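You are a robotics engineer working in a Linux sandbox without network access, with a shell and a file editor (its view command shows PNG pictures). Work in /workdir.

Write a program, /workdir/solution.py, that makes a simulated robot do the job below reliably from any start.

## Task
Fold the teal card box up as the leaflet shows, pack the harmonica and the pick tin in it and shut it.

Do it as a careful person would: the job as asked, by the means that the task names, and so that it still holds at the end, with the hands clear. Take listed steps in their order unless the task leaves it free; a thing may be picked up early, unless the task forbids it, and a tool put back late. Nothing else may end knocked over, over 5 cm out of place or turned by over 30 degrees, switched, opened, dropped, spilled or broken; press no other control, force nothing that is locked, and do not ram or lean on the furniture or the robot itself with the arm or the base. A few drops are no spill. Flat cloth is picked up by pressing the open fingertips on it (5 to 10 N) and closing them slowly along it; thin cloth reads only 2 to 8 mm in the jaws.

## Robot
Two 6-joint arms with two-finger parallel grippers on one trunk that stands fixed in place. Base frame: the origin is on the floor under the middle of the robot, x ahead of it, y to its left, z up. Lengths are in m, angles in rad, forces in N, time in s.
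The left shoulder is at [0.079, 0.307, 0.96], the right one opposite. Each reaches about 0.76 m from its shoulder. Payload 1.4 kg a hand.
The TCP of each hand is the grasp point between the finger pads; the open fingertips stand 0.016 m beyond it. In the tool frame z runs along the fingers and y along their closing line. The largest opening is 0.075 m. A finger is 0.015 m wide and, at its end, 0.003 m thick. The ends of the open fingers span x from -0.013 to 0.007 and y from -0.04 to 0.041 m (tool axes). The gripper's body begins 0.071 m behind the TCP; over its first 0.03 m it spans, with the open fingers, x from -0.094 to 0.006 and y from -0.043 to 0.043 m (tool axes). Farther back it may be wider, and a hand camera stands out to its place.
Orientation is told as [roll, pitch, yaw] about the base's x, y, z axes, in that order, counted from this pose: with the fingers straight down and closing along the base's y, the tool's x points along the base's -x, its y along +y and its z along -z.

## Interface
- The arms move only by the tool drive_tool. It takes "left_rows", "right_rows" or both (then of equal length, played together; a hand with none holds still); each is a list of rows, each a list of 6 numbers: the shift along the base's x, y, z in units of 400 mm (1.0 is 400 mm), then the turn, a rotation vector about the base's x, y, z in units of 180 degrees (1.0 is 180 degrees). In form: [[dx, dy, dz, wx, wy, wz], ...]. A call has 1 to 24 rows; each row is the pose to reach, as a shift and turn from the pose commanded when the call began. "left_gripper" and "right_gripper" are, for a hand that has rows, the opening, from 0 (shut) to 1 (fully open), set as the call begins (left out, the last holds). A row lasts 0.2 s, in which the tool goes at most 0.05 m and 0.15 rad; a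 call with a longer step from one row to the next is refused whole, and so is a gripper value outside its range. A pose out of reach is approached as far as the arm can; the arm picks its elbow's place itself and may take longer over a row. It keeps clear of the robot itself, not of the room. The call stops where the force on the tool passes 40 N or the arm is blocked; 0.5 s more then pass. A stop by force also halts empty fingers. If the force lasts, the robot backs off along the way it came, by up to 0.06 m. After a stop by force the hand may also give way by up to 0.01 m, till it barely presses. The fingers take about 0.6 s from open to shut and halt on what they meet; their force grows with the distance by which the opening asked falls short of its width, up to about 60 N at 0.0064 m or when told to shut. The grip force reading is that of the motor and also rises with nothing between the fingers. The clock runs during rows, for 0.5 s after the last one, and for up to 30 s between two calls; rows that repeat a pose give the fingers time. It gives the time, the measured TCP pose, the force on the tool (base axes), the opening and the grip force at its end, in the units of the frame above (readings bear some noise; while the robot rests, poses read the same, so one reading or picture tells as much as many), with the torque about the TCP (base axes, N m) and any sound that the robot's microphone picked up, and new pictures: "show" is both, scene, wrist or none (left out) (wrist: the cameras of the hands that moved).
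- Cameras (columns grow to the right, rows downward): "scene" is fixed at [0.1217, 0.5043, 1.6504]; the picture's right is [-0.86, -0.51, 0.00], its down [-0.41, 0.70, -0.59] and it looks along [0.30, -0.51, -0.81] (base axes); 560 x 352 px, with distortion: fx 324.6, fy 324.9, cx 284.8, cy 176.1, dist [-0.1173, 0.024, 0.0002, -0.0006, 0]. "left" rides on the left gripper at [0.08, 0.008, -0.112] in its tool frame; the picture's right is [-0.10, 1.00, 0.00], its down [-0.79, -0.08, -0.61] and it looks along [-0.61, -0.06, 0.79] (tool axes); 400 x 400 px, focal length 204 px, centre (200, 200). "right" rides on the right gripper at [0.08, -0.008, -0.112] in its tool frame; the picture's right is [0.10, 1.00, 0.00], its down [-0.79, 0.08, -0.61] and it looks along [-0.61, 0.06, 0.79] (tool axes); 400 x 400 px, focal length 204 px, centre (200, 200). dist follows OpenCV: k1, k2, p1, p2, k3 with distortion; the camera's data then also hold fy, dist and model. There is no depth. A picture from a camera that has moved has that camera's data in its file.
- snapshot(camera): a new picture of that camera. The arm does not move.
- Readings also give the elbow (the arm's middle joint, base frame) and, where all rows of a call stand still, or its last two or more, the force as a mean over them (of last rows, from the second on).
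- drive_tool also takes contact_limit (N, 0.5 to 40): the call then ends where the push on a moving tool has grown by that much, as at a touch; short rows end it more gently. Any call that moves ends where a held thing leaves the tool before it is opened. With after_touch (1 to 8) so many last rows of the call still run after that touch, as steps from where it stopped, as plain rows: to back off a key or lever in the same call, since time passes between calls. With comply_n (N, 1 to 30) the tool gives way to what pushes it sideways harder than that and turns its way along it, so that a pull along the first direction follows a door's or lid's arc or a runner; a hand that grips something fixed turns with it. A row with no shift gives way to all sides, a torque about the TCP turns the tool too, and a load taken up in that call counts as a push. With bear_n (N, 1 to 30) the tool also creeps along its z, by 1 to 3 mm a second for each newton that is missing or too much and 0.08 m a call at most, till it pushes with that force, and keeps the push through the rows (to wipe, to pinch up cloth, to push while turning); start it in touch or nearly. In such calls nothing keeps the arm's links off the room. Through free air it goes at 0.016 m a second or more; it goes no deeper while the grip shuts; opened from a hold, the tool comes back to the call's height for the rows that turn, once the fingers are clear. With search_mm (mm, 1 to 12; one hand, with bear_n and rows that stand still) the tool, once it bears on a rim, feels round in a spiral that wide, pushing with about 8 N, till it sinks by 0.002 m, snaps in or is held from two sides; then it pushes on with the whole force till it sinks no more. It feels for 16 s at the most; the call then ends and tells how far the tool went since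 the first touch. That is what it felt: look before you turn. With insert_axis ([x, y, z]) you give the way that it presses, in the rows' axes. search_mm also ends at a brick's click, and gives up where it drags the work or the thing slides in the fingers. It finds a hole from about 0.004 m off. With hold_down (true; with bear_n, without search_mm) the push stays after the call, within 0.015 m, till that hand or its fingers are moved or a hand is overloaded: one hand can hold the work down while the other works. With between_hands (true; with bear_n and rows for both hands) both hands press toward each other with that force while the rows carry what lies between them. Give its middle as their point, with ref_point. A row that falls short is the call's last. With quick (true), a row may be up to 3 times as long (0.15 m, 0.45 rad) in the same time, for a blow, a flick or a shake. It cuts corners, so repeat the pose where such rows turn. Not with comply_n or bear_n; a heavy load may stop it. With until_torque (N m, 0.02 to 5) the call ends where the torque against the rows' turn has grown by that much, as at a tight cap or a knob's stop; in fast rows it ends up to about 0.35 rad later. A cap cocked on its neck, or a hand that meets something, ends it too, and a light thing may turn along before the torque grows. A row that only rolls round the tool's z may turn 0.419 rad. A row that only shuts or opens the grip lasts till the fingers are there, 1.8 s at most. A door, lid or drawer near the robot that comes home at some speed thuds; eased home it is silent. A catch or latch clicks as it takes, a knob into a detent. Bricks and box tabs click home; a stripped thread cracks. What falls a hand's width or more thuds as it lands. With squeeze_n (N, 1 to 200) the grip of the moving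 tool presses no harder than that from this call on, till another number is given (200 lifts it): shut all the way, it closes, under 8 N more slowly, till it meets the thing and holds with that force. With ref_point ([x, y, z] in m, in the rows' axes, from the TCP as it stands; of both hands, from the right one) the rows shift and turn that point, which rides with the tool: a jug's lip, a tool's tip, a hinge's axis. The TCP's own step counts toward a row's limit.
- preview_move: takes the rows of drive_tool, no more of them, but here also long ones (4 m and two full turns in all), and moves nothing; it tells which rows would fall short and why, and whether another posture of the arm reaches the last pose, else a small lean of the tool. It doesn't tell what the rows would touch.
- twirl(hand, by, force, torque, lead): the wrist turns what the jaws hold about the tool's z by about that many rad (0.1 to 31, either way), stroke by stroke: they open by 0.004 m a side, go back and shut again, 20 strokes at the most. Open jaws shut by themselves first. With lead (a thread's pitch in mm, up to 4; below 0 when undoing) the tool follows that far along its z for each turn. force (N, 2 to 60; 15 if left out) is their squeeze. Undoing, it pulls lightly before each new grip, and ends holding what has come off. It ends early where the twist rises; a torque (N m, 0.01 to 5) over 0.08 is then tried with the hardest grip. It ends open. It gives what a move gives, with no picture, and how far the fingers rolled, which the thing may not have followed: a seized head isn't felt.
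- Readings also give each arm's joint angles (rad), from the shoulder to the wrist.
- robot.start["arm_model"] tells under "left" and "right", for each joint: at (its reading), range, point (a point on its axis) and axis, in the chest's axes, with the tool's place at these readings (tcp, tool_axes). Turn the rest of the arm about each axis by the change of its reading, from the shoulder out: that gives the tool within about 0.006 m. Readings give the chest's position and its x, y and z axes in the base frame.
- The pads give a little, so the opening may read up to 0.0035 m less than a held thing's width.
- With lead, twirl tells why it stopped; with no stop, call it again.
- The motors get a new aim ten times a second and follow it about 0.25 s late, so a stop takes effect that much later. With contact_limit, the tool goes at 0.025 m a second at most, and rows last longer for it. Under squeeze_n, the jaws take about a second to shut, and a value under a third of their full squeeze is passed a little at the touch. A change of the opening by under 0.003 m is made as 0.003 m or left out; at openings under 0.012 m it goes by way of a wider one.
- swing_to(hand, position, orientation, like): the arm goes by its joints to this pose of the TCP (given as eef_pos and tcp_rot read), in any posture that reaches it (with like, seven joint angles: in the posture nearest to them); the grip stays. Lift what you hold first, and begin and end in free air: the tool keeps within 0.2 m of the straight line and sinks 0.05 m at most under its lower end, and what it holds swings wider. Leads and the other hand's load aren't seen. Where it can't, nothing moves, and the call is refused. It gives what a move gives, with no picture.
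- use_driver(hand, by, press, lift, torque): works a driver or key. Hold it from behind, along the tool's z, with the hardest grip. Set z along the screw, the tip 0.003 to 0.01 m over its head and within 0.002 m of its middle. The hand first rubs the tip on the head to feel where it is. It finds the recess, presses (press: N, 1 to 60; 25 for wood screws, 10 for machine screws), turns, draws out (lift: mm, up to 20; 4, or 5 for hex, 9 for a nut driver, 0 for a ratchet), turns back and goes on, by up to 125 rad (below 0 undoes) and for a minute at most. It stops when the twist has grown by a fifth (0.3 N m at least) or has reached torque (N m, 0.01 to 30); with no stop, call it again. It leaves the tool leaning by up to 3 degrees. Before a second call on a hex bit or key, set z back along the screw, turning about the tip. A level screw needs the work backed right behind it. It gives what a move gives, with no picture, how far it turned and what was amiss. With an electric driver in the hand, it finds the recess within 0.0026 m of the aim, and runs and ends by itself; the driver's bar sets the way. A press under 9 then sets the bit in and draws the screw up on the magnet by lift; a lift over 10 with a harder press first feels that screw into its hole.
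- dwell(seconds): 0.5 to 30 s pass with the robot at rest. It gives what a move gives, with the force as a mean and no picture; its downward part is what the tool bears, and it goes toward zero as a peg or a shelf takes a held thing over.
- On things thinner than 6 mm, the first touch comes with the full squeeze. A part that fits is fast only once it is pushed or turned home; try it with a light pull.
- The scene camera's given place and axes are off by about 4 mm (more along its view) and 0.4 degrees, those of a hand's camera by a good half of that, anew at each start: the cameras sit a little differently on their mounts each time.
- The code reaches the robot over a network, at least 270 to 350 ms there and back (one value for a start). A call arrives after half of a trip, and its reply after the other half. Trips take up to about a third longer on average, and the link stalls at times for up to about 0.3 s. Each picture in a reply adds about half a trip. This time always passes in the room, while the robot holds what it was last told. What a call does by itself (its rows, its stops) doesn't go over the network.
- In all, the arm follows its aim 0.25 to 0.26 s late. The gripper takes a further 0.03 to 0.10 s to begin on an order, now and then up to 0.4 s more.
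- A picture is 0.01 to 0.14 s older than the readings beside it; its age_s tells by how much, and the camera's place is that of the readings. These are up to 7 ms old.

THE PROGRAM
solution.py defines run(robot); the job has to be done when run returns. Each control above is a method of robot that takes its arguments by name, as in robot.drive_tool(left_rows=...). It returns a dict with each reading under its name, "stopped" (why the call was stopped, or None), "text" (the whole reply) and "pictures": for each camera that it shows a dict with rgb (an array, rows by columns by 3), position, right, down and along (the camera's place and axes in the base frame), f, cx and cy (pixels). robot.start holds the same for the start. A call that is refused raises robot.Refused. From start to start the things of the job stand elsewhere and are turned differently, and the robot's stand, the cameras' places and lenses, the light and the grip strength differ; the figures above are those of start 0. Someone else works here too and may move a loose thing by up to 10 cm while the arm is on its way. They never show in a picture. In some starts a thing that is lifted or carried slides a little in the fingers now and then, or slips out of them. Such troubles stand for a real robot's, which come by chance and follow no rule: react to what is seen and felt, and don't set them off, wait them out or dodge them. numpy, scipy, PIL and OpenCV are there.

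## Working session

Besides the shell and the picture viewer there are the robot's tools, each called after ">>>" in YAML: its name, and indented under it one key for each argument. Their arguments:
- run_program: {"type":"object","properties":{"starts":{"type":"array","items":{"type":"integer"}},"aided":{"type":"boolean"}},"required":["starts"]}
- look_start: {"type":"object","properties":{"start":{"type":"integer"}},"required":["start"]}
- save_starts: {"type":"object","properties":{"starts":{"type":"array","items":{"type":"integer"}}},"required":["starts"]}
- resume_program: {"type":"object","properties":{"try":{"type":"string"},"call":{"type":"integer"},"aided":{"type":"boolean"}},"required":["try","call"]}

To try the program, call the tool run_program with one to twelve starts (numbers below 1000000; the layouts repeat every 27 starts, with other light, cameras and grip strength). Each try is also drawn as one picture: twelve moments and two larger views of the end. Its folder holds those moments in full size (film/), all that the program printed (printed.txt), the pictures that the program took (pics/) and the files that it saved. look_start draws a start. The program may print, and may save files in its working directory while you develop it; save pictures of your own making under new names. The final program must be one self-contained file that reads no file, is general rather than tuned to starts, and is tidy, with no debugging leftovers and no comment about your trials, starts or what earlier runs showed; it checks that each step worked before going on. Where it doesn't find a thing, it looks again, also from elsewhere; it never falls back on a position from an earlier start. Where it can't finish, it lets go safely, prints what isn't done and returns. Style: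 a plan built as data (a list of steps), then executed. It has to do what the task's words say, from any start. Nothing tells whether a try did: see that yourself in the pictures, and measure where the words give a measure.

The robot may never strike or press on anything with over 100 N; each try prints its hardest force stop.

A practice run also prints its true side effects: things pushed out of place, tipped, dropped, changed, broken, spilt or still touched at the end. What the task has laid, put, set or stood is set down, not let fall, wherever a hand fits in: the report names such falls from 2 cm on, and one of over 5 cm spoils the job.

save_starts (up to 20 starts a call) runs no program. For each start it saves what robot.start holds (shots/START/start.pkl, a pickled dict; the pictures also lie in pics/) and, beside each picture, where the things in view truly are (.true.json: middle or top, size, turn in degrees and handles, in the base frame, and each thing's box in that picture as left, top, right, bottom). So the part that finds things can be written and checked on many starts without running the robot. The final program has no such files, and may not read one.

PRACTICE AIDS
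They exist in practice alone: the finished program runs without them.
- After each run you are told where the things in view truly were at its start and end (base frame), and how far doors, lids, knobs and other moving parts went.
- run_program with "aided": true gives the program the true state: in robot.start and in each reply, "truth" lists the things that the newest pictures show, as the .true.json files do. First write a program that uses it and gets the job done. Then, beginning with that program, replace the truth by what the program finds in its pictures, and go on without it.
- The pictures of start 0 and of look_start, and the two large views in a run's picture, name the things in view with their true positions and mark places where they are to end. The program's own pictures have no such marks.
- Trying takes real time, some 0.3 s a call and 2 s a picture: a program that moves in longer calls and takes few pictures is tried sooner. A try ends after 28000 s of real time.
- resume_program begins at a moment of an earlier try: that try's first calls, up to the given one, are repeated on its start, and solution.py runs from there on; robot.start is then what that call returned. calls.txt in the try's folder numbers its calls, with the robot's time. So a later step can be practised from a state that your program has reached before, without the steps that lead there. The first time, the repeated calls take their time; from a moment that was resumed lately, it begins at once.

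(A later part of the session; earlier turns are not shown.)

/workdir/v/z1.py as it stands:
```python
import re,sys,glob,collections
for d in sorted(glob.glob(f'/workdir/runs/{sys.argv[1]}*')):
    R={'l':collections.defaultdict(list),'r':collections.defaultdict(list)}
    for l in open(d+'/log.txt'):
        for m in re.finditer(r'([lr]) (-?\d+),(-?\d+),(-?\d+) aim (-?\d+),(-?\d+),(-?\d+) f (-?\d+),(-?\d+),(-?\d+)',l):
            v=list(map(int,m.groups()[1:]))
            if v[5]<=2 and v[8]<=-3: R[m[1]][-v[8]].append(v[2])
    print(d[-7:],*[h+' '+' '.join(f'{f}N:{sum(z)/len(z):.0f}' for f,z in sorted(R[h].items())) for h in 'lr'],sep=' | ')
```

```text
truly, at the start (base frame, m): teal card box middle [0.485, -0.03, 0.751], turned -108.0 degrees; harmonica middle [0.451, 0.216, 0.76], turned -29.0 degrees; teal card box inside top [0.487, -0.031, 0.753], turned -108.0 degrees; pick tin middle [0.405, -0.237, 0.759], turned -103.0 degrees; teal card box right front ear middle [0.373, -0.109, 0.751], turned to -0.0 degrees (shut 90.0, open 0.0); teal card box right side middle [0.451, -0.135, 0.751], turned to -0.0 degrees (shut 90.0, open 0.0); teal card box right back ear middle [0.526, -0.16, 0.751], turned to 0.0 degrees (shut 90.0, open 0.0); teal card box front wall middle [0.409, -0.005, 0.751], turned to -0.0 degrees (shut 90.0, open 0.0); teal card box wall top middle [0.384, 0.003, 0.751], turned to -0.0 degrees (shut 90.0, open 0.0); teal card box inner wall middle [0.358, 0.012, 0.751], turned to -0.0 degrees (shut 90.0, open 0.0); teal card box back wall middle [0.562, -0.055, 0.751], turned to -0.0 degrees (shut 90.0, open 0.0); teal card box right lid wing middle [0.604, -0.174, 0.751], turned to 0.0 degrees (shut 90.0, open 0.0); teal card box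 lid middle [0.633, -0.079, 0.751], turned to -0.0 degrees (shut 90.0, open 0.0); teal card box left front ear middle [0.442, 0.1, 0.751], turned to -0.0 degrees (shut 90.0, open 0.0); teal card box left side middle [0.52, 0.074, 0.751], turned to -0.0 degrees (shut 90.0, open 0.0); red plug middle [0.562, -0.441, 0.757], turned 90.0 degrees
truly, at the end (base frame, m): teal card box wall top middle [0.388, -0.075, 0.799], turned to 86.1 degrees (shut 90.0, open 0.0); teal card box front wall middle [0.388, -0.079, 0.775], turned to 89.4 degrees (shut 90.0, open 0.0); teal card box lid flap middle [0.388, -0.067, 0.777], turned to 85.9 degrees (shut 90.0, open 0.0); teal card box inner wall middle [0.388, -0.071, 0.776], turned to 93.0 degrees (shut 90.0, open 0.0); teal card box lid middle [0.389, -0.015, 0.797], turned to 93.8 degrees (shut 90.0, open 0.0); teal card box back wall middle [0.389, 0.036, 0.775], turned to 87.4 degrees (shut 90.0, open 0.0); teal card box right side middle [0.475, -0.023, 0.775], turned to 89.4 degrees (shut 90.0, open 0.0); teal card box left side middle [0.302, -0.02, 0.775], turned to 89.4 degrees (shut 90.0, open 0.0); orange t-shirt middle [0.685, 0.369, 0.784], its own corners (two of the hem, then the upper outer ends) [[0.764, 0.373, 0.751], [0.694, 0.361, 0.751], [0.631, 0.464, 0.751], [0.738, 0.307, 0.751]], the middle of its top edge [0.604, 0.381, 0.76], 17% lying open; box leaflet middle [0.865, 0.013, 0.883], turned -84.0 degrees
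truly, parts that move: teal card box right front ear turns from 90 (shut) to 0 (open) degrees: -0 at the start, -28.1 to 149.2 on the way, 89.6 at the end; teal card box right side turns from 90 (shut) to 0 (open) degrees: -0 at the start, -0.1 to 146.8 on the way, 89.4 at the end; teal card box right back ear turns from 90 (shut) to 0 (open) degrees: 0 at the start, -28.1 to 149.7 on the way, 89.4 at the end; teal card box front wall turns from 90 (shut) to 0 (open) degrees: -0 at the start, -0 to 91.5 on the way, 89.4 at the end; teal card box wall top turns from 90 (shut) to 0 (open) degrees: -0 at the start, -0 to 97.2 on the way, 86.1 at the end; teal card box inner wall turns from 90 (shut) to 0 (open) degrees: -0 at the start, -0 to 109.9 on the way, 93 at the end; teal card box back wall turns from 90 (shut) to 0 (open) degrees: -0 at the start, -0.2 to 90.5 on the way, 87.4 at the end; teal card box right lid wing turns from 90 (shut) to 0 (open) degrees: 0 at the start, 0 to 172 on the way, 93.6 at the end
ALL DONE

start 121: the program ran to its end; ended at 708 s after 330 calls; force stops 0; side effects: none; picture: runs/102_start121/film.png
truly, at the start (base frame, m): teal card box middle [0.462, 0.068, 0.751], turned 92.0 degrees; harmonica middle [0.412, 0.285, 0.76], turned -137.0 degrees; teal card box inside top [0.46, 0.068, 0.753], turned 92.0 degrees; pick tin middle [0.436, -0.197, 0.759], turned -93.0 degrees; red plug middle [0.562, -0.433, 0.757], turned 90.0 degrees; green plug middle [0.562, -0.474, 0.757], turned 90.0 degrees; red plug middle [0.562, -0.391, 0.757], turned 90.0 degrees; green plug middle [0.562, -0.516, 0.757], turned 90.0 degrees; teal card box right lid wing middle [0.3, 0.16, 0.751], turned to 0.0 degrees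 (shut 90.0, open 0.0); teal card box right back ear middle [0.377, 0.174, 0.751], turned to 0.0 degrees (shut 90.0, open 0.0); teal card box right side middle [0.457, 0.178, 0.751], turned to -0.0 degrees (shut 90.0, open 0.0); synthesizer tune knob middle [0.658, -0.596, 0.814], turned to 135.0 degrees (shut 0.0, open 270.0); patch synthesizer middle [0.602, -0.68, 0.779], turned -90.0 degrees; teal card box left lid wing middle [0.308, -0.038, 0.751], turned to 0.0 degrees (shut 90.0, open 0.0)
truly, at the end (base frame, m): teal card box wall top middle [0.396, -0.075, 0.799], turned to 88.8 degrees (shut 90.0, open 0.0); teal card box front wall middle [0.396, -0.078, 0.775], turned to 89.4 degrees (shut 90.0, open 0.0); teal card box lid flap middle [0.396, -0.067, 0.778], turned to 86.0 degrees (shut 90.0, open 0.0); teal card box inner wall middle [0.396, -0.071, 0.776], turned to 90.3 degrees (shut 90.0, open 0.0); teal card box lid middle [0.396, -0.014, 0.798], turned to 93.6 degrees (shut 90.0, open 0.0); teal card box back wall middle [0.396, 0.036, 0.775], turned to 87.4 degrees (shut 90.0, open 0.0); teal card box right lid wing middle [0.477, -0.017, 0.781], turned to 93.5 degrees (shut 90.0, open 0.0); teal card box right side middle [0.483, -0.022, 0.775], turned to 89.6 degrees (shut 90.0, open 0.0); teal card box left side middle [0.309, -0.021, 0.775], turned to 89.6 degrees (shut 90.0, open 0.0); red plug middle [0.562, -0.391, 0.757], turned 90.0 degrees; box leaflet middle [0.845, 0.001, 0.883], turned -109.0 degrees; red plug middle [0.562, -0.433, 0.757], turned 90.0 degrees; orange t-shirt middle [0.684, 0.419, 0.784], its own corners (two of the hem, then the upper outer ends) [[0.764, 0.424, 0.751], [0.693, 0.411, 0.751], [0.631, 0.514, 0.751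], [0.738, 0.358, 0.751]], the middle of its top edge [0.604, 0.431, 0.76], 17% lying open; green plug middle [0.562, -0.474, 0.757], turned 90.0 degrees
truly, parts that move: teal card box right lid wing turns from 90 (shut) to 0 (open) degrees: 0 at the start, -0.2 to 172 on the way, 93.5 at the end; teal card box right back ear turns from 90 (shut) to 0 (open) degrees: 0 at the start, -20.6 to 149.7 on the way, 89.4 at the end; teal card box right side turns from 90 (shut) to 0 (open) degrees: -0 at the start, -0 to 143.5 on the way, 89.6 at the end; synthesizer tune knob turns from 0 (shut) to 270 (open) degrees: 135 at the start, 135 to 135 on the way, 135 at the end; teal card box left lid wing turns from 90 (shut) to 0 (open) degrees: 0 at the start, 0 to 172 on the way, 94 at the end; teal card box right front ear turns from 90 (shut) to 0 (open) degrees: -0 at the start, -20.6 to 147.9 on the way, 89.6 at the end; teal card box back wall turns from 90 (shut) to 0 (open) degrees: -0 at the start, -0.2 to 90.5 on the way, 87.4 at the end; teal card box lid turns from 90 (shut) to 0 (open) degrees: -0 at the start, -0.1 to 93.6 on the way, 93.6 at the end
ALL DONE

start 122: the program ran to its end; ended at 675 s after 311 calls; force stops 0; side effects: none; picture: runs/102_start122/film.png
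truly, at the start (base frame, m): teal card box middle [0.443, -0.025, 0.751], turned -62.0 degrees; harmonica middle [0.378, 0.299, 0.76], turned 38.0 degrees; teal card box inside top [0.444, -0.024, 0.753], turned -62.0 degrees; pick tin middle [0.388, -0.229, 0.759], turned -90.0 degrees; teal card box inner wall middle [0.325, -0.087, 0.751], turned to -0.0 degrees (shut 90.0, open 0.0); teal card box wall top middle [0.348, -0.075, 0.751], turned to -0.0 degrees (shut 90.0, open 0.0); teal card box front wall middle [0.372, -0.063, 0.751], turned to -0.0 degrees (shut 90.0, open 0.0); teal card box left front ear middle [0.318, 0.034, 0.751], turned to -0.0 degrees (shut 90.0, open 0.0); teal card box left side middle [0.391, 0.072, 0.751], turned to -0.0 degrees (shut 90.0, open 0.0); teal card box right front ear middle [0.421, -0.161, 0.751], turned to -0.0 degrees (shut 90.0, open 0.0); teal card box left back ear middle [0.462, 0.109, 0.751], turned to 0.0 degrees (shut 90.0, open 0.0); teal card box right side middle [0.494, -0.122, 0.751], turned to -0.0 degrees (shut 90.0, open 0.0); teal card box left lid wing middle [0.536, 0.136, 0.751], turned to 0.0 degrees (shut 90.0, open 0.0); teal card box back wall middle [0.514, 0.012, 0.751], turned to -0.0 degrees (shut 90.0, open 0.0); teal card box right back ear middle [0.565, -0.085, 0.751], turned to 0.0 degrees (shut 90.0, open 0.0); teal card box lid middle [0.58, 0.048, 0.751], turned to -0.0 degrees (shut 90.0, open 0.0)
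truly, at the end (base frame, m): teal card box wall top middle [0.381, -0.08, 0.799], turned to 85.1 degrees (shut 90.0, open 0.0); teal card box front wall middle [0.381, -0.083, 0.775], turned to 89.4 degrees (shut 90.0, open 0.0); teal card box lid flap middle [0.382, -0.071, 0.778], turned to 86.1 degrees (shut 90.0, open 0.0); teal card box inner wall middle [0.381, -0.076, 0.776], turned to 94.0 degrees (shut 90.0, open 0.0); teal card box lid middle [0.383, -0.019, 0.798], turned to 93.6 degrees (shut 90.0, open 0.0); teal card box back wall middle [0.384, 0.032, 0.775], turned to 87.4 degrees (shut 90.0, open 0.0); teal card box right side middle [0.469, -0.028, 0.775], turned to 89.4 degrees (shut 90.0, open 0.0); teal card box left side middle [0.296, -0.024, 0.775], turned to 89.4 degrees (shut 90.0, open 0.0); red plug middle [0.512, -0.391, 0.757], turned 90.0 degrees; red plug middle [0.512, -0.433, 0.757], turned 90.0 degrees; box leaflet middle [0.819, 0.004, 0.883], turned -86.0 degrees; orange t-shirt middle [0.634, 0.419, 0.784], its own corners (two of the hem, then the upper outer ends) [[0.714, 0.424, 0.751], [0.643, 0.411, 0.751], [0.581, 0.514, 0.751], [0.688, 0.358, 0.751]], the middle of its top edge [0.554, 0.431, 0.76], 17% lying open; green plug middle [0.512, -0.474, 0.757], turned 90.0 degrees; red patch lead middle [0.642, -0.412, 0.753]
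truly, parts that move: teal card box inner wall turns from 90 (shut) to 0 (open) degrees: -0 at the start, -0 to 109.4 on the way, 94 at the end; teal card box wall top turns from 90 (shut) to 0 (open) degrees: -0 at the start, -0 to 97 on the way, 85.1 at the end; teal card box front wall turns from 90 (shut) to 0 (open) degrees: -0 at the start, -0 to 91.7 on the way, 89.4 at the end; teal card box left front ear turns from 90 (shut) to 0 (open) degrees: -0 at the start, -25 to 147.9 on the way, 89.6 at the end; teal card box left side turns from 90 (shut) to 0 (open) degrees: -0 at the start, -0 to 145.2 on the way, 89.4 at the end; teal card box right front ear turns from 90 (shut) to 0 (open) degrees: -0 at the start, -19.5 to 148.6 on the way, 89.6 at the end; teal card box left back ear turns from 90 (shut) to 0 (open) degrees: 0 at the start, -25 to 149.6 on the way, 89.4 at the end; teal card box right side turns from 90 (shut) to 0 (open) degrees: -0 at the start, -0 to 143.1 on the way, 89.4 at the end
ALL DONE

start 126: the program ran to its end; ended at 647 s after 305 calls; force stops 0; side effects: none; picture: runs/102_start126/film.png
truly, at the start (base frame, m): teal card box middle [0.478, -0.102, 0.751], turned -17.0 degrees; harmonica middle [0.423, 0.246, 0.76], turned 31.0 degrees; pick tin middle [0.425, -0.299, 0.759], turned -106.0 degrees; teal card box left front ear middle [0.349, -0.15, 0.751], turned to -0.0 degrees (shut 90.0, open 0.0); teal card box inner wall middle [0.44, -0.23, 0.751], turned to -0.0 degrees (shut 90.0, open 0.0); teal card box wall top middle [0.447, -0.205, 0.751], turned to -0.0 degrees (shut 90.0, open 0.0); teal card box front wall middle [0.455, -0.179, 0.751], turned to -0.0 degrees (shut 90.0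, open 0.0); teal card box left side middle [0.372, -0.071, 0.751], turned to -0.0 degrees (shut 90.0, open 0.0); teal card box right front ear middle [0.56, -0.213, 0.751], turned to -0.0 degrees (shut 90.0, open 0.0); teal card box left back ear middle [0.395, 0.006, 0.751], turned to 0.0 degrees (shut 90.0, open 0.0); teal card box back wall middle [0.501, -0.025, 0.751], turned to -0.0 degrees (shut 90.0, open 0.0); teal card box right side middle [0.584, -0.134, 0.751], turned to -0.0 degrees (shut 90.0, open 0.0); teal card box left lid wing middle [0.428, 0.077, 0.751], turned to 0.0 degrees (shut 90.0, open 0.0); teal card box right back ear middle [0.606, -0.057, 0.751], turned to 0.0 degrees (shut 90.0, open 0.0); teal card box lid middle [0.522, 0.046, 0.751], turned to -0.0 degrees (shut 90.0, open 0.0); red plug middle [0.562, -0.491, 0.757], turned 90.0 degrees
truly, at the end (base frame, m): teal card box wall top middle [0.372, -0.08, 0.799], turned to 86.7 degrees (shut 90.0, open 0.0); teal card box front wall middle [0.372, -0.083, 0.775], turned to 89.4 degrees (shut 90.0, open 0.0); teal card box lid flap middle [0.372, -0.072, 0.777], turned to 85.9 degrees (shut 90.0, open 0.0); teal card box inner wall middle [0.372, -0.076, 0.776], turned to 92.4 degrees (shut 90.0, open 0.0); teal card box lid middle [0.373, -0.019, 0.797], turned to 93.8 degrees (shut 90.0, open 0.0); teal card box back wall middle [0.375, 0.031, 0.775], turned to 87.4 degrees (shut 90.0, open 0.0); teal card box right side middle [0.46, -0.028, 0.775], turned to 89.4 degrees (shut 90.0, open 0.0); teal card box left side middle [0.287, -0.025, 0.775], turned to 89.4 degrees (shut 90.0, open 0.0); orange t-shirt middle [0.685, 0.319, 0.784], its own corners (two of the hem,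 then the upper outer ends) [[0.764, 0.323, 0.751], [0.694, 0.311, 0.751], [0.631, 0.414, 0.751], [0.738, 0.257, 0.751]], the middle of its top edge [0.604, 0.331, 0.76], 17% lying open; box leaflet middle [0.837, 0.005, 0.883], turned -87.0 degrees
truly, parts that move: teal card box left front ear turns from 90 (shut) to 0 (open) degrees: -0 at the start, -28.8 to 149.1 on the way, 89.6 at the end; teal card box inner wall turns from 90 (shut) to 0 (open) degrees: -0 at the start, -0 to 110.3 on the way, 92.4 at the end; teal card box wall top turns from 90 (shut) to 0 (open) degrees: -0 at the start, -0 to 95.8 on the way, 86.7 at the end; teal card box front wall turns from 90 (shut) to 0 (open) degrees: -0 at the start, -0.1 to 91.4 on the way, 89.4 at the end; teal card box left side turns from 90 (shut) to 0 (open) degrees: -0 at the start, -0 to 147 on the way, 89.4 at the end; teal card box right front ear turns from 90 (shut) to 0 (open) degrees: -0 at the start, -24.7 to 147.7 on the way, 89.6 at the end; teal card box left back ear turns from 90 (shut) to 0 (open) degrees: 0 at the start, -28.7 to 149.1 on the way, 89.4 at the end; teal card box back wall turns from 90 (shut) to 0 (open) degrees: -0 at the start, -0.4 to 90.5 on the way, 87.4 at the end
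ALL DONE

start 129: the program ran to its end; ended at 715 s after 336 calls; force stops 0; side effects: none; picture: runs/102_start129/film.png
truly, at the start (base frame, m): teal card box middle [0.447, 0.012, 0.751], turned 129.0 degrees; harmonica middle [0.423, 0.273, 0.76], turned 93.0 degrees; teal card box inside top [0.445, 0.011, 0.753], turned 129.0 degrees; pick tin middle [0.436, -0.249, 0.759], turned -126.0 degrees; teal card box lid middle [0.326, -0.086, 0.751], turned to -0.0 degrees (shut 90.0, open 0.0); teal card box lid flap middle [0.271, -0.13, 0.751], turned to 0.0 degrees (shut 90.0, open 0.0); teal card box back wall middle [0.384, -0.039, 0.751], turned to -0.0 degrees (shut 90.0, open 0.0); teal card box left lid wing middle [0.386, -0.164, 0.751], turned to 0.0 degrees (shut 90.0, open 0.0); teal card box right lid wing middle [0.262, -0.011, 0.751], turned to 0.0 degrees (shut 90.0, open 0.0); teal card box left back ear middle [0.454, -0.124, 0.751], turned to 0.0 degrees (shut 90.0, open 0.0); teal card box right back ear middle [0.316, 0.047, 0.751], turned to 0.0 degrees (shut 90.0, open 0.0); teal card box left side middle [0.516, -0.074, 0.751], turned to -0.0 degrees (shut 90.0, open 0.0); teal card box right side middle [0.377, 0.097, 0.751], turned to -0.0 degrees (shut 90.0, open 0.0); teal card box front wall middle [0.509, 0.062, 0.751], turned to -0.0 degrees (shut 90.0, open 0.0); teal card box left front ear middle [0.58, -0.022, 0.751], turned to -0.0 degrees (shut 90.0, open 0.0); teal card box wall top middle [0.53, 0.079, 0.751], turned to -0.0 degrees (shut 90.0, open 0.0)
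truly, at the end (base frame, m): teal card box wall top middle [0.389, -0.076, 0.799], turned to 88.2 degrees (shut 90.0, open 0.0); teal card box front wall middle [0.389, -0.079, 0.775], turned to 89.4 degrees (shut 90.0, open 0.0); teal card box lid flap middle [0.389, -0.067, 0.777], turned to 85.9 degrees (shut 90.0, open 0.0); teal card box inner wall middle [0.389, -0.072, 0.776], turned to 90.9 degrees (shut 90.0, open 0.0); teal card box lid middle [0.387, -0.015, 0.797], turned to 93.8 degrees (shut 90.0, open 0.0); teal card box back wall middle [0.386, 0.035, 0.775], turned to 87.4 degrees (shut 90.0, open 0.0); teal card box right side middle [0.474, -0.02, 0.775], turned to 89.4 degrees (shut 90.0, open 0.0); teal card box left side middle [0.301, -0.025, 0.775], turned to 89.4 degrees (shut 90.0, open 0.0); box leaflet middle [0.761, -0.069, 0.883], turned -103.0 degrees; orange t-shirt middle [0.635, 0.369, 0.784], its own corners (two of the hem, then the upper outer ends) [[0.714, 0.373, 0.751], [0.644, 0.361, 0.751], [0.581, 0.464, 0.751], [0.688, 0.307, 0.751]], the middle of its top edge [0.554, 0.381, 0.76], 17% lying open
truly, parts that move: teal card box lid turns from 90 (shut) to 0 (open) degrees: -0 at the start, -1.1 to 93.8 on the way, 93.8 at the end; teal card box lid flap turns from 90 (shut) to 0 (open) degrees: 0 at the start, -0.2 to 117.6 on the way, 85.9 at the end; teal card box back wall turns from 90 (shut) to 0 (open) degrees: -0 at the start, -2.2 to 90.5 on the way, 87.4 at the end; teal card box left lid wing turns from 90 (shut) to 0 (open) degrees: 0 at the start, 0 to 172 on the way, 94.2 at the end; teal card box right lid wing turns from 90 (shut) to 0 (open) degrees: 0 at the start, -0.1 to 172 on the way, 93.2 at the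 end; teal card box left back ear turns from 90 (shut) to 0 (open) degrees: 0 at the start, -16.5 to 149 on the way, 89.4 at the end; teal card box right back ear turns from 90 (shut) to 0 (open) degrees: 0 at the start, -19.9 to 151.3 on the way, 89.4 at the end; teal card box left side turns from 90 (shut) to 0 (open) degrees: -0 at the start, -0 to 142.1 on the way, 89.4 at the end
ALL DONE

start 132: the program ran to its end; ended at 678 s after 305 calls; force stops 0; side effects: none; picture: runs/102_start132/film.png
truly, at the start (base frame, m): teal card box middle [0.477, -0.08, 0.751], turned -2.0 degrees; harmonica middle [0.427, 0.28, 0.76], turned -36.0 degrees; teal card box inside top [0.477, -0.078, 0.753], turned -2.0 degrees; pick tin middle [0.435, -0.279, 0.759], turned -88.0 degrees; teal card box left front ear middle [0.364, -0.158, 0.751], turned to -0.0 degrees (shut 90.0, open 0.0); teal card box left lid wing middle [0.384, 0.081, 0.751], turned to 0.0 degrees (shut 90.0, open 0.0); teal card box left back ear middle [0.37, 0.004, 0.751], turned to 0.0 degrees (shut 90.0, open 0.0); teal card box left side middle [0.367, -0.076, 0.751], turned to -0.0 degrees (shut 90.0, open 0.0); teal card box wall top middle [0.473, -0.187, 0.751], turned to -0.0 degrees (shut 90.0, open 0.0); teal card box inner wall middle [0.472, -0.213, 0.751], turned to -0.0 degrees (shut 90.0, open 0.0); teal card box front wall middle [0.474, -0.16, 0.751], turned to -0.0 degrees (shut 90.0, open 0.0); teal card box lid middle [0.483, 0.075, 0.751], turned to -0.0 degrees (shut 90.0, open 0.0); teal card box lid flap middle [0.485, 0.146, 0.751], turned to 0.0 degrees (shut 90.0, open 0.0); teal card box back wall middle [0.48, 0.0, 0.751], turned to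 -0.0 degrees (shut 90.0, open 0.0); teal card box right front ear middle [0.584, -0.166, 0.751], turned to -0.0 degrees (shut 90.0, open 0.0); teal card box right lid wing middle [0.582, 0.074, 0.751], turned to 0.0 degrees (shut 90.0, open 0.0)
truly, at the end (base frame, m): teal card box wall top middle [0.384, -0.084, 0.799], turned to 86.3 degrees (shut 90.0, open 0.0); teal card box front wall middle [0.383, -0.088, 0.775], turned to 89.4 degrees (shut 90.0, open 0.0); teal card box lid flap middle [0.384, -0.076, 0.777], turned to 86.0 degrees (shut 90.0, open 0.0); teal card box inner wall middle [0.384, -0.081, 0.776], turned to 92.8 degrees (shut 90.0, open 0.0); teal card box lid middle [0.385, -0.024, 0.798], turned to 93.6 degrees (shut 90.0, open 0.0); teal card box back wall middle [0.387, 0.027, 0.775], turned to 87.4 degrees (shut 90.0, open 0.0); teal card box right side middle [0.472, -0.033, 0.775], turned to 89.5 degrees (shut 90.0, open 0.0); teal card box left side middle [0.298, -0.028, 0.775], turned to 89.4 degrees (shut 90.0, open 0.0); orange t-shirt middle [0.685, 0.369, 0.784], its own corners (two of the hem, then the upper outer ends) [[0.764, 0.373, 0.751], [0.694, 0.361, 0.751], [0.631, 0.464, 0.751], [0.738, 0.307, 0.751]], the middle of its top edge [0.604, 0.381, 0.76], 17% lying open; box leaflet middle [0.818, -0.119, 0.883], turned -99.0 degrees; red plug middle [0.562, -0.483, 0.757], turned 90.0 degrees
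truly, parts that move: teal card box left front ear turns from 90 (shut) to 0 (open) degrees: -0 at the start, -26.5 to 147.9 on the way, 89.6 at the end; teal card box left lid wing turns from 90 (shut) to 0 (open) degrees: 0 at the start, -0.1 to 172 on the way, 93.2 at the end; teal card box left back ear turns from 90 (shut) to 0 (open) degrees: 0 at the start, -26.4 to 150.5 on the way, 89.4 at the end; teal card box left side turns from 90 (shut) to 0 (open) degrees: -0 at the start, -0 to 145.7 on the way, 89.4 at the end; teal card box wall top turns from 90 (shut) to 0 (open) degrees: -0 at the start, -0 to 97.4 on the way, 86.3 at the end; teal card box inner wall turns from 90 (shut) to 0 (open) degrees: -0 at the start, -0 to 109.8 on the way, 92.8 at the end; teal card box front wall turns from 90 (shut) to 0 (open) degrees: -0 at the start, -0 to 91.4 on the way, 89.4 at the end; teal card box lid turns from 90 (shut) to 0 (open) degrees: -0 at the start, -0.5 to 93.6 on the way, 93.6 at the end
ALL DONE

start 114: the program ran to its end; ended at 688 s after 331 calls; force stops 1, the hardest at 40 N; side effects: none; picture: runs/102_start114/film.png
truly, at the start (base frame, m): teal card box middle [0.507, -0.113, 0.751], turned -114.0 degrees; harmonica middle [0.522, 0.142, 0.76], turned -154.0 degrees; teal card box inside top [0.509, -0.114, 0.753], turned -114.0 degrees; pick tin middle [0.544, -0.314, 0.759], turned -92.0 degrees; teal card box right front ear middle [0.386, -0.179, 0.751], turned to -0.0 degrees (shut 90.0, open 0.0)
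truly, at the end (base frame, m): teal card box middle [0.387, -0.025, 0.751], turned -1.0 degrees; teal card box wall top middle [0.386, -0.078, 0.799], turned to 87.2 degrees (shut 90.0, open 0.0); teal card box front wall middle [0.386, -0.081, 0.775], turned to 89.4 degrees (shut 90.0, open 0.0); teal card box lid flap middle [0.386, -0.07, 0.778], turned to 86.1 degrees (shut 90.0, open 0.0); teal card box inner wall middle [0.386, -0.074, 0.776], turned to 91.9 degrees (shut 90.0, open 0.0); teal card box lid middle [0.387, -0.017, 0.798], turned to 93.5 degrees (shut 90.0, open 0.0); teal card box back wall middle [0.388, 0.033, 0.775], turned to 87.4 degrees (shut 90.0, open 0.0); teal card box right side middle [0.474, -0.026, 0.775], turned to 89.5 degrees (shut 90.0, open 0.0); teal card box left side middle [0.3, -0.023, 0.775], turned to 89.4 degrees (shut 90.0, open 0.0); orange t-shirt middle [0.735, 0.319, 0.784], its own corners (two of the hem, then the upper outer ends) [[0.814, 0.323, 0.751], [0.744, 0.311, 0.751], [0.681, 0.414, 0.751], [0.788, 0.257, 0.751]], the middle of its top edge [0.654, 0.331, 0.76], 17% lying open
truly, parts that move: teal card box right front ear turns from 90 (shut) to 0 (open) degrees: -0 at the start, -22.8 to 145.6 on the way, 89.6 at the end; teal card box left front ear turns from 90 (shut) to 0 (open) degrees: -0 at the start, -23.3 to 148.7 on the way, 89.6 at the end; teal card box inner wall turns from 90 (shut) to 0 (open) degrees: -0 at the start, -0 to 109.3 on the way, 91.9 at the end; teal card box left side turns from 90 (shut) to 0 (open) degrees: -0 at the start, -0.1 to 144.6 on the way, 89.4 at the end; teal card box wall top turns from 90 (shut) to 0 (open) degrees: -0 at the start, -0 to 96.5 on the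 way, 87.2 at the end; teal card box front wall turns from 90 (shut) to 0 (open) degrees: -0 at the start, -0 to 92.3 on the way, 89.4 at the end; teal card box left back ear turns from 90 (shut) to 0 (open) degrees: 0 at the start, -23.3 to 149 on the way, 89.4 at the end; teal card box right side turns from 90 (shut) to 0 (open) degrees: -0 at the start, -0.1 to 144.3 on the way, 89.5 at the end
pack the harmonica: stopped in row 9 (left hand): the held thing left the tool; the commanded pose is now the measured one
ALL DONE

start 119: the program ran to its end; ended at 723 s after 335 calls; force stops 1, the hardest at 40 N; side effects: none; picture: runs/102_start119/film.png
truly, at the start (base frame, m): teal card box middle [0.505, 0.017, 0.751], turned -152.0 degrees; harmonica middle [0.491, 0.293, 0.76], turned -26.0 degrees; teal card box inside top [0.506, 0.015, 0.753], turned -152.0 degrees; pick tin middle [0.475, -0.259, 0.759], turned -88.0 degrees; teal card box right front ear middle [0.369, 0.037, 0.751], turned to -0.0 degrees (shut 90.0, open 0.0); teal card box inner wall middle [0.441, 0.134, 0.751], turned to -0.0 degrees (shut 90.0, open 0.0); teal card box wall top middle [0.454, 0.111, 0.751], turned to -0.0 degrees (shut 90.0, open 0.0); teal card box front wall middle [0.467, 0.087, 0.751], turned to -0.0 degrees (shut 90.0, open 0.0); teal card box right side middle [0.408, -0.036, 0.751], turned to -0.0 degrees (shut 90.0, open 0.0); teal card box left front ear middle [0.563, 0.141, 0.751], turned to -0.0 degrees (shut 90.0, open 0.0); teal card box right back ear middle [0.446, -0.106, 0.751], turned to 0.0 degrees (shut 90.0, open 0.0); teal card box back wall middle [0.543, -0.054, 0.751], turned to -0.0 degrees (shut 90.0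, open 0.0); teal card box left side middle [0.602, 0.069, 0.751], turned to -0.0 degrees (shut 90.0, open 0.0); teal card box right lid wing middle [0.492, -0.169, 0.751], turned to 0.0 degrees (shut 90.0, open 0.0); teal card box left back ear middle [0.639, -0.002, 0.751], turned to 0.0 degrees (shut 90.0, open 0.0); red plug middle [0.612, -0.441, 0.757], turned 90.0 degrees
truly, at the end (base frame, m): teal card box middle [0.387, -0.029, 0.751], turned 0.0 degrees; teal card box wall top middle [0.387, -0.082, 0.799], turned to 85.0 degrees (shut 90.0, open 0.0); teal card box front wall middle [0.387, -0.086, 0.775], turned to 89.4 degrees (shut 90.0, open 0.0); teal card box lid flap middle [0.387, -0.074, 0.777], turned to 86.0 degrees (shut 90.0, open 0.0); teal card box inner wall middle [0.387, -0.079, 0.776], turned to 94.1 degrees (shut 90.0, open 0.0); teal card box lid middle [0.387, -0.022, 0.798], turned to 93.7 degrees (shut 90.0, open 0.0); teal card box back wall middle [0.387, 0.029, 0.775], turned to 87.4 degrees (shut 90.0, open 0.0); teal card box left side middle [0.3, -0.029, 0.775], turned to 89.4 degrees (shut 90.0, open 0.0); teal card box right side middle [0.473, -0.029, 0.775], turned to 89.4 degrees (shut 90.0, open 0.0); orange t-shirt middle [0.735, 0.369, 0.784], its own corners (two of the hem, then the upper outer ends) [[0.814, 0.373, 0.751], [0.744, 0.361, 0.751], [0.681, 0.464, 0.751], [0.788, 0.307, 0.751]], the middle of its top edge [0.654, 0.381, 0.76], 17% lying open; red plug middle [0.612, -0.441, 0.757], turned 90.0 degrees
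truly, parts that move: teal card box right front ear turns from 90 (shut) to 0 (open) degrees: -0 at the start, -22.8 to 139.7 on the way, 89.6 at the end; teal card box inner wall turns from 90 (shut) to 0 (open) degrees: -0 at the start, -0 to 108.8 on the way, 94.1 at the end; teal card box wall top turns from 90 (shut) to 0 (open) degrees: -0 at the start, -0 to 97.1 on the way, 85 at the end; teal card box front wall turns from 90 (shut) to 0 (open) degrees: -0 at the start, -0.1 to 93 on the way, 89.4 at the end; teal card box right side turns from 90 (shut) to 0 (open) degrees: -0 at the start, -0.1 to 144.3 on the way, 89.4 at the end; teal card box left front ear turns from 90 (shut) to 0 (open) degrees: -0 at the start, -16.8 to 145 on the way, 89.6 at the end; teal card box right back ear turns from 90 (shut) to 0 (open) degrees: 0 at the start, -22.8 to 149.5 on the way, 89.4 at the end; teal card box back wall turns from 90 (shut) to 0 (open) degrees: -0 at the start, -0.2 to 90.5 on the way, 87.4 at the end
ALL DONE

start 116: the program ran to its end; ended at 718 s after 342 calls; force stops 0; side effects: none; picture: runs/102_start116/film.png
truly, at the start (base frame, m): teal card box middle [0.469, 0.039, 0.751], turned -118.0 degrees; harmonica middle [0.46, 0.296, 0.76], turned 103.0 degrees; teal card box inside top [0.471, 0.038, 0.753], turned -118.0 degrees; pick tin middle [0.468, -0.205, 0.759], turned -104.0 degrees; red plug middle [0.612, -0.433, 0.757], turned 90.0 degrees; green plug middle [0.612, -0.474, 0.757], turned 90.0 degrees; red plug middle [0.612, -0.391, 0.757], turned 90.0 degrees; green plug middle [0.612, -0.516, 0.757], turned 90.0 degrees; teal card box left front ear middle [0.449, 0.175, 0.751], turned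 to -0.0 degrees (shut 90.0, open 0.0)
truly, at the end (base frame, m): teal card box wall top middle [0.385, -0.078, 0.799], turned to 86.5 degrees (shut 90.0, open 0.0); teal card box front wall middle [0.385, -0.081, 0.775], turned to 89.4 degrees (shut 90.0, open 0.0); teal card box lid flap middle [0.385, -0.07, 0.777], turned to 86.2 degrees (shut 90.0, open 0.0); teal card box inner wall middle [0.385, -0.074, 0.776], turned to 92.6 degrees (shut 90.0, open 0.0); teal card box lid middle [0.386, -0.018, 0.797], turned to 93.5 degrees (shut 90.0, open 0.0); teal card box back wall middle [0.387, 0.033, 0.775], turned to 87.7 degrees (shut 90.0, open 0.0); teal card box right side middle [0.473, -0.026, 0.775], turned to 89.4 degrees (shut 90.0, open 0.0); teal card box left side middle [0.299, -0.023, 0.775], turned to 89.4 degrees (shut 90.0, open 0.0); red plug middle [0.612, -0.391, 0.757], turned 90.0 degrees; box leaflet middle [0.837, -0.075, 0.883], turned -101.0 degrees; red plug middle [0.612, -0.433, 0.757], turned 90.0 degrees
truly, parts that move: teal card box left front ear turns from 90 (shut) to 0 (open) degrees: -0 at the start, -18 to 149.1 on the way, 89.6 at the end; teal card box inner wall turns from 90 (shut) to 0 (open) degrees: -0 at the start, -0 to 110.2 on the way, 92.6 at the end; teal card box wall top turns from 90 (shut) to 0 (open) degrees: -0 at the start, -0 to 97.6 on the way, 86.5 at the end; teal card box front wall turns from 90 (shut) to 0 (open) degrees: -0 at the start, -0 to 92.2 on the way, 89.4 at the end; teal card box left side turns from 90 (shut) to 0 (open) degrees: -0 at the start, -0 to 142.6 on the way, 89.4 at the end; teal card box left back ear turns from 90 (shut) to 0 (open) degrees: 0 at the start, -18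 to 148.6 on the way, 89.4 at the end; teal card box right front ear turns from 90 (shut) to 0 (open) degrees: -0 at the start, -25.4 to 146.5 on the way, 89.6 at the end; teal card box back wall turns from 90 (shut) to 0 (open) degrees: -0 at the start, -0.4 to 90.5 on the way, 87.7 at the end
pack the harmonica: the fingers missed the harmonica
ALL DONE
```

```bash
cd /workdir; v/S 102 | cut -c1-170; awk '/^== .*pack the harm/{f=1} /^== .*pack the pick/{f=0} f' runs/102_start114/log.txt | grep -v '!!' | cut -c1-130 | head -40; python3 v/z1.py 102
```

```text
## 102_start108 4 lay the blank in place;  wt: 
## 102_start110 3 lay the blank in place; 2 fold the left side up;  wt: 
## 102_start112 3 lay the blank in place;  wt: 
## 102_start114 3 lay the blank in place; 2 pack the harmonica;  wt: 
#134 256s l -70,84,20 aim -71,22,22 f 0,0,0 w5.3 |  stopped in row 7 (right hand): the force on the tool passed its limit at 40 N (the readings are from after the stop); 
PRINT pack the harmonica: stopped in row 9 (left hand): the held thing left the tool; the commanded pose is now the measured one
## 102_start116 4 pack the harmonica;  wt: 
PRINT pack the harmonica: the fingers missed the harmonica
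## 102_start117 3 lay the blank in place;  wt: 
## 102_start119 4 lay the blank in place; 2 fold the left ears in; 2 lock the inner wall;  wt: 
#121 227s l -72,-87,21 aim -71,-22,22 f 0,0,0 w2.6 |  stopped in row 4 (right hand): the force on the tool passed its limit at 40 N (the readings are from after the stop)
## 102_start121 5 lay the blank in place;  wt: 
## 102_start122 2 lay the blank in place;  wt: 
## 102_start126 4 lay the blank in place;  wt: 
## 102_start129 6 lay the blank in place;  wt: 
## 102_start132 4 lay the blank in place;  wt: 
== [257] pack the harmonica (real 951s)
#258 545s r 340,-31,179 aim 341,-31,180 f 0,0,0 w0.0 | 
#259 549s l -279,89,79 aim -279,89,75 f 0,0,0 w74.8 | 
   SPOT #260 harmonica 0.46 at 440,280 0 
#261 552s l -279,91,7 aim -278,90,4 f 0,0,0 w54.7 | 
#262 554s l -279,91,7 aim -278,90,4 f 0,0,0 w26.5 | 
#263 556s l -129,45,65 aim -23,13,64 f 0,0,0 w0.0 |  stopped in row 9 (left hand): the held thing left the tool; the commanded pos
PRINT pack the harmonica: stopped in row 9 (left hand): the held thing left the tool; the commanded pose is now the measured one
#264 558s l -128,45,72 aim -129,46,72 f 0,0,0 w0.0 | r 340,-31,179 aim 341,-31,179 f 0,0,0 w0.0 | 
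#265 559s l -129,46,72 aim -129,46,72 f 0,0,0 w26.0 | r 340,-31,179 aim 341,-31,179 f 0,0,0 w26.0 | 
#266 561s l -130,44,127 aim -129,46,130 f 0,0,0 w26.0 | r 340,-31,179 aim 341,-31,179 f 0,0,0 w26.0 | 
#267 564s l -90,68,177 aim -90,69,180 f 0,0,0 w0.0 | r 93,9,178 aim 90,9,180 f 0,0,0 w0.0 | 
   SEEN (351,3,-89.7) rs=89 ls=89 rfe=90 lfe=90 rbe=88 lbe=85 fw=89 wt=87 iw=92 bw=36 l=2 lf=62 rlw=90 llw=94 [1.2s] share 0.94
== [269] pack the harmonica (real 993s)
#270 569s r 341,-31,179 aim 342,-33,180 f 0,0,0 w0.0 | 
#271 572s l -276,91,79 aim -276,91,75 f 0,0,0 w74.6 | 
   SPOT #272 harmonica 0.73 at 408,179 154 
#273 575s l -175,59,78 aim -176,58,75 f 0,0,0 w74.6 | 
   SPOT #274 harmonica 0.59 at 409,178 153 
#275 578s l -174,61,7 aim -175,59,4 f 0,0,0 w54.6 | 
#276 580s l -174,59,6 aim -175,59,4 f 0,0,0 w26.5 | 
#277 583s l -23,12,63 aim -23,13,64 f 0,0,0 w26.5 | 
#278 585s l -23,13,4 aim -23,13,0 f 0,0,-1 w26.5 | 
#279 587s l -23,13,4 aim -23,13,0 f 0,0,-1 w35.5 | 
#280 589s l -22,13,85 aim -22,13,90 f 0,0,0 w35.5 | 
   SPOT #281 harmonica 0.73 at 365,25 115 
#282 593s l -90,69,176 aim -90,70,180 f 0,0,0 w0.0 | r 93,5,180 aim 90,9,180 f 0,0,0 w0.0 | 
   SEEN (351,2,-89.6) rs=89 ls=89 rfe=90 lfe=90 rbe=88 lbe=85 fw=89 wt=87 iw=92 bw=37 l=2 lf=62 rlw=90 llw=94 [0.7s] share 0.95
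tart108 | l 5N:3 7N:-2 12N:-1 14N:-1 17N:-1 18N:1 | r 5N:2 7N:-2 12N:2 14N:-1 17N:-0
tart110 | l 5N:2 7N:-2 12N:1 14N:-1 17N:-1 18N:0 | r 5N:4 7N:-1 12N:-2 14N:-1 17N:-1
tart112 | l 5N:2 7N:-2 12N:0 14N:-1 17N:-2 18N:0 | r 5N:3 7N:-2 12N:1 14N:-1 17N:-2
tart114 | l 5N:3 7N:-2 12N:-1 14N:-1 17N:-1 18N:0 | r 5N:3 7N:-2 12N:3 14N:-0 17N:-1
tart116 | l 5N:4 7N:-2 12N:4 14N:0 17N:-0 18N:1 | r 5N:3 7N:-2 12N:-4 14N:-1 17N:-2
tart117 | l 5N:2 7N:-2 12N:0 14N:-1 17N:-2 18N:0 | r 5N:4 7N:-2 12N:-2 14N:-1 17N:-2
tart119 | l 5N:3 7N:-2 12N:3 14N:0 17N:-0 18N:1 | r 5N:5 7N:-1 12N:-2 14N:-1 17N:-2
tart121 | l 5N:4 7N:-2 12N:-5 14N:-1 17N:-1 18N:0 | r 5N:4 7N:-2 12N:0 14N:-1 17N:-1
tart122 | l 5N:3 7N:-2 12N:-4 14N:-1 17N:-1 18N:0 | r 5N:2 7N:-2 12N:3 14N:-1 17N:-0
tart126 | l 5N:2 7N:-2 12N:0 14N:-1 17N:-0 18N:1 | r 5N:2 7N:-2 12N:2 14N:-1 17N:0
tart129 | l 5N:2 7N:-2 12N:2 14N:-1 17N:-0 18N:1 | r 5N:4 7N:-2 12N:-6 14N:-1 17N:-2
tart132 | l 5N:4 7N:-2 12N:-2 14N:-1 17N:-2 18N:0 | r 5N:3 7N:-2 12N:5 14N:0 17N:0
```

View /workdir/runs/102_start114/film.png

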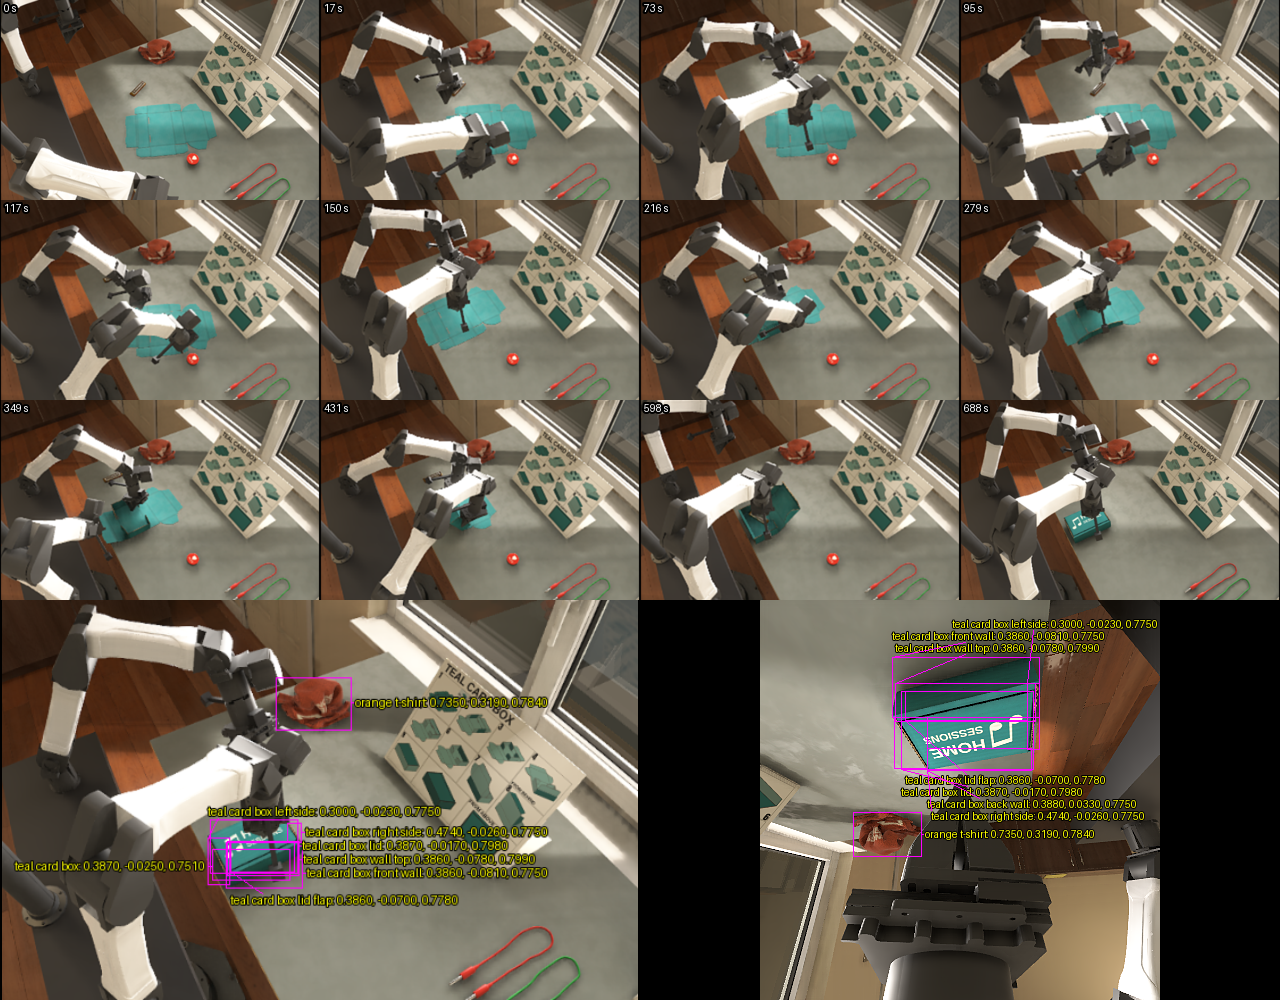

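```bash
cd /workdir; awk '/^== .*pack the harm/{f=1} /^== .*pack the pick/{f=0} f' runs/102_start116/log.txt | grep -v '!!' | cut -c1-110 | head -70;  grep SPOT runs/102_start116/log.txt | head -4
```

```text
== [239] pack the harmonica (real 930s)
#240 518s r 342,-32,177 aim 342,-32,180 f 0,0,0 w0.0 | 
#241 520s l -297,104,78 aim -298,103,75 f 0,0,0 w74.6 | 
   SPOT #242 harmonica 0.57 at 463,302 103 
#243 523s l -299,110,6 aim -300,109,4 f 0,0,0 w54.6 | 
#244 526s l -300,110,5 aim -300,109,4 f 0,0,0 w0.0 | 
PRINT pack the harmonica: the fingers missed the harmonica
#245 527s l -300,110,5 aim -300,109,4 f 0,0,0 w0.0 | r 342,-32,177 aim 342,-32,180 f 0,0,0 w0.0 | 
#246 528s l -300,110,5 aim -300,109,4 f 0,0,0 w26.0 | r 343,-33,177 aim 342,-32,180 f 0,0,0 w26.0 | 
#247 530s l -300,109,125 aim -300,109,130 f 0,0,0 w26.0 | r 342,-33,177 aim 342,-32,180 f 0,0,0 w26.0 | 
#248 534s l -94,66,176 aim -90,67,180 f 0,0,0 w0.0 | r 93,4,177 aim 90,8,180 f 0,0,0 w0.0 | 
   SEEN (352,2,-90.1) rs=89 ls=89 rfe=90 lfe=90 rbe=88 lbe=86 fw=89 wt=87 iw=92 bw=38 lf=63 rlw=92 llw=94 [0.8
== [250] pack the harmonica (real 962s)
#251 539s r 343,-32,177 aim 343,-32,180 f 0,0,0 w0.0 | 
#252 541s l -299,112,77 aim -299,110,75 f 0,0,0 w74.8 | 
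   SPOT #253 harmonica 0.39 at 493,241 102 
#254 544s l -239,142,77 aim -238,140,75 f 0,0,0 w74.8 | 
   SPOT #255 harmonica 0.53 at 495,239 102 
#256 547s l -237,145,8 aim -236,142,4 f 0,0,0 w54.8 | 
#257 549s l -237,143,6 aim -236,142,4 f 0,0,0 w26.4 | 
#258 553s l -23,13,63 aim -23,13,64 f 0,0,0 w26.4 | 
#259 555s l -23,13,4 aim -23,13,0 f 0,0,-2 w26.4 | 
#260 557s l -24,10,0 aim -23,13,0 f 0,0,-2 w35.4 | 
#261 558s l -25,13,85 aim -24,13,90 f 0,0,0 w35.4 | 
   SPOT #262 harmonica 0.45 at 379,70 0 
#263 563s l -90,67,178 aim -90,68,180 f 0,0,0 w0.0 | r 92,6,178 aim 90,8,180 f 0,0,0 w0.0 | 
   SEEN (352,2,-90.5) rs=89 ls=89 rfe=90 lfe=90 rbe=88 lbe=86 fw=89 wt=87 iw=92 bw=37 lf=62 rlw=92 llw=94 [0.9
== [265] pack the harmonica (real 1015s)
#266 568s r 342,-30,178 aim 342,-30,180 f 0,0,0 w0.0 | 
#267 571s l -67,28,77 aim -68,26,75 f 0,0,0 w75.0 | 
   SPOT #268 harmonica 0.59 at 366,21 115 
#269 575s l -20,14,78 aim -19,13,75 f 0,0,0 w75.0 | 
   SPOT #270 harmonica 0.57 at 366,22 114 
#271 578s l -19,15,8 aim -21,14,4 f 0,0,0 w54.0 | 
#272 580s l -20,15,7 aim -21,14,4 f 0,0,0 w26.5 | 
#273 582s l -23,13,58 aim -23,13,64 f 0,0,0 w26.5 | 
#274 584s l -23,13,-0 aim -23,13,0 f 0,0,-1 w26.5 | 
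#275 586s l -24,13,-2 aim -23,13,0 f 0,0,-1 w35.5 | 
#276 588s l -24,13,86 aim -22,13,90 f 0,0,0 w35.5 | 
   SPOT #277 harmonica 0.47 at 380,71 0 
#278 592s l -91,67,178 aim -91,67,180 f 0,0,0 w0.0 | r 92,4,178 aim 90,8,180 f 0,0,0 w0.0 | 
   SEEN (353,2,-90.5) rs=89 ls=89 rfe=90 lfe=90 rbe=88 lbe=86 fw=89 wt=87 iw=92 bw=37 lf=63 rlw=92 llw=94 [0.9
== [280] pack the harmonica (real 1070s)
#281 597s r 341,-30,177 aim 342,-30,180 f 0,0,0 w0.0 | 
#282 600s l -70,27,78 aim -70,27,75 f 0,0,0 w74.8 | 
   SPOT #283 harmonica 0.62 at 366,24 115 
#284 604s l -21,13,78 aim -22,13,75 f 0,0,0 w74.8 | 
   SPOT #285 harmonica 0.55 at 366,25 114 
#286 607s l -22,15,7 aim -23,13,4 f 0,0,0 w53.8 | 
#287 610s l -22,15,6 aim -23,13,4 f 0,0,0 w26.5 | 
#288 612s l -24,13,58 aim -23,13,64 f 0,0,0 w26.5 | 
#289 614s l -23,13,-1 aim -23,13,0 f 0,0,-2 w26.5 | 
#290 616s l -24,12,-1 aim -23,13,0 f 0,0,-2 w35.5 | 
#291 617s l -24,14,86 aim -22,14,90 f 0,0,0 w35.5 | 
   SPOT #292 harmonica 0.45 at 366,26 117 
#293 622s l -91,66,177 aim -91,67,180 f 0,0,0 w0.0 | r 92,6,178 aim 90,8,180 f 0,0,0 w0.0 | 
   SEEN (353,2,-90.5) rs=89 ls=89 rfe=90 lfe=90 rbe=87 lbe=86 fw=89 wt=87 iw=92 bw=37 lf=62 rlw=92 llw=94 [0.6
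   SPOT #44 harmonica 0.64 at 457,299 103 
   SPOT #48 pick tin 1.04 at 463,-206 0 
   SPOT #51 pick tin 1.05 at 461,-203 0 
   SPOT #58 pick tin 1.09 at 440,-278 0 
```

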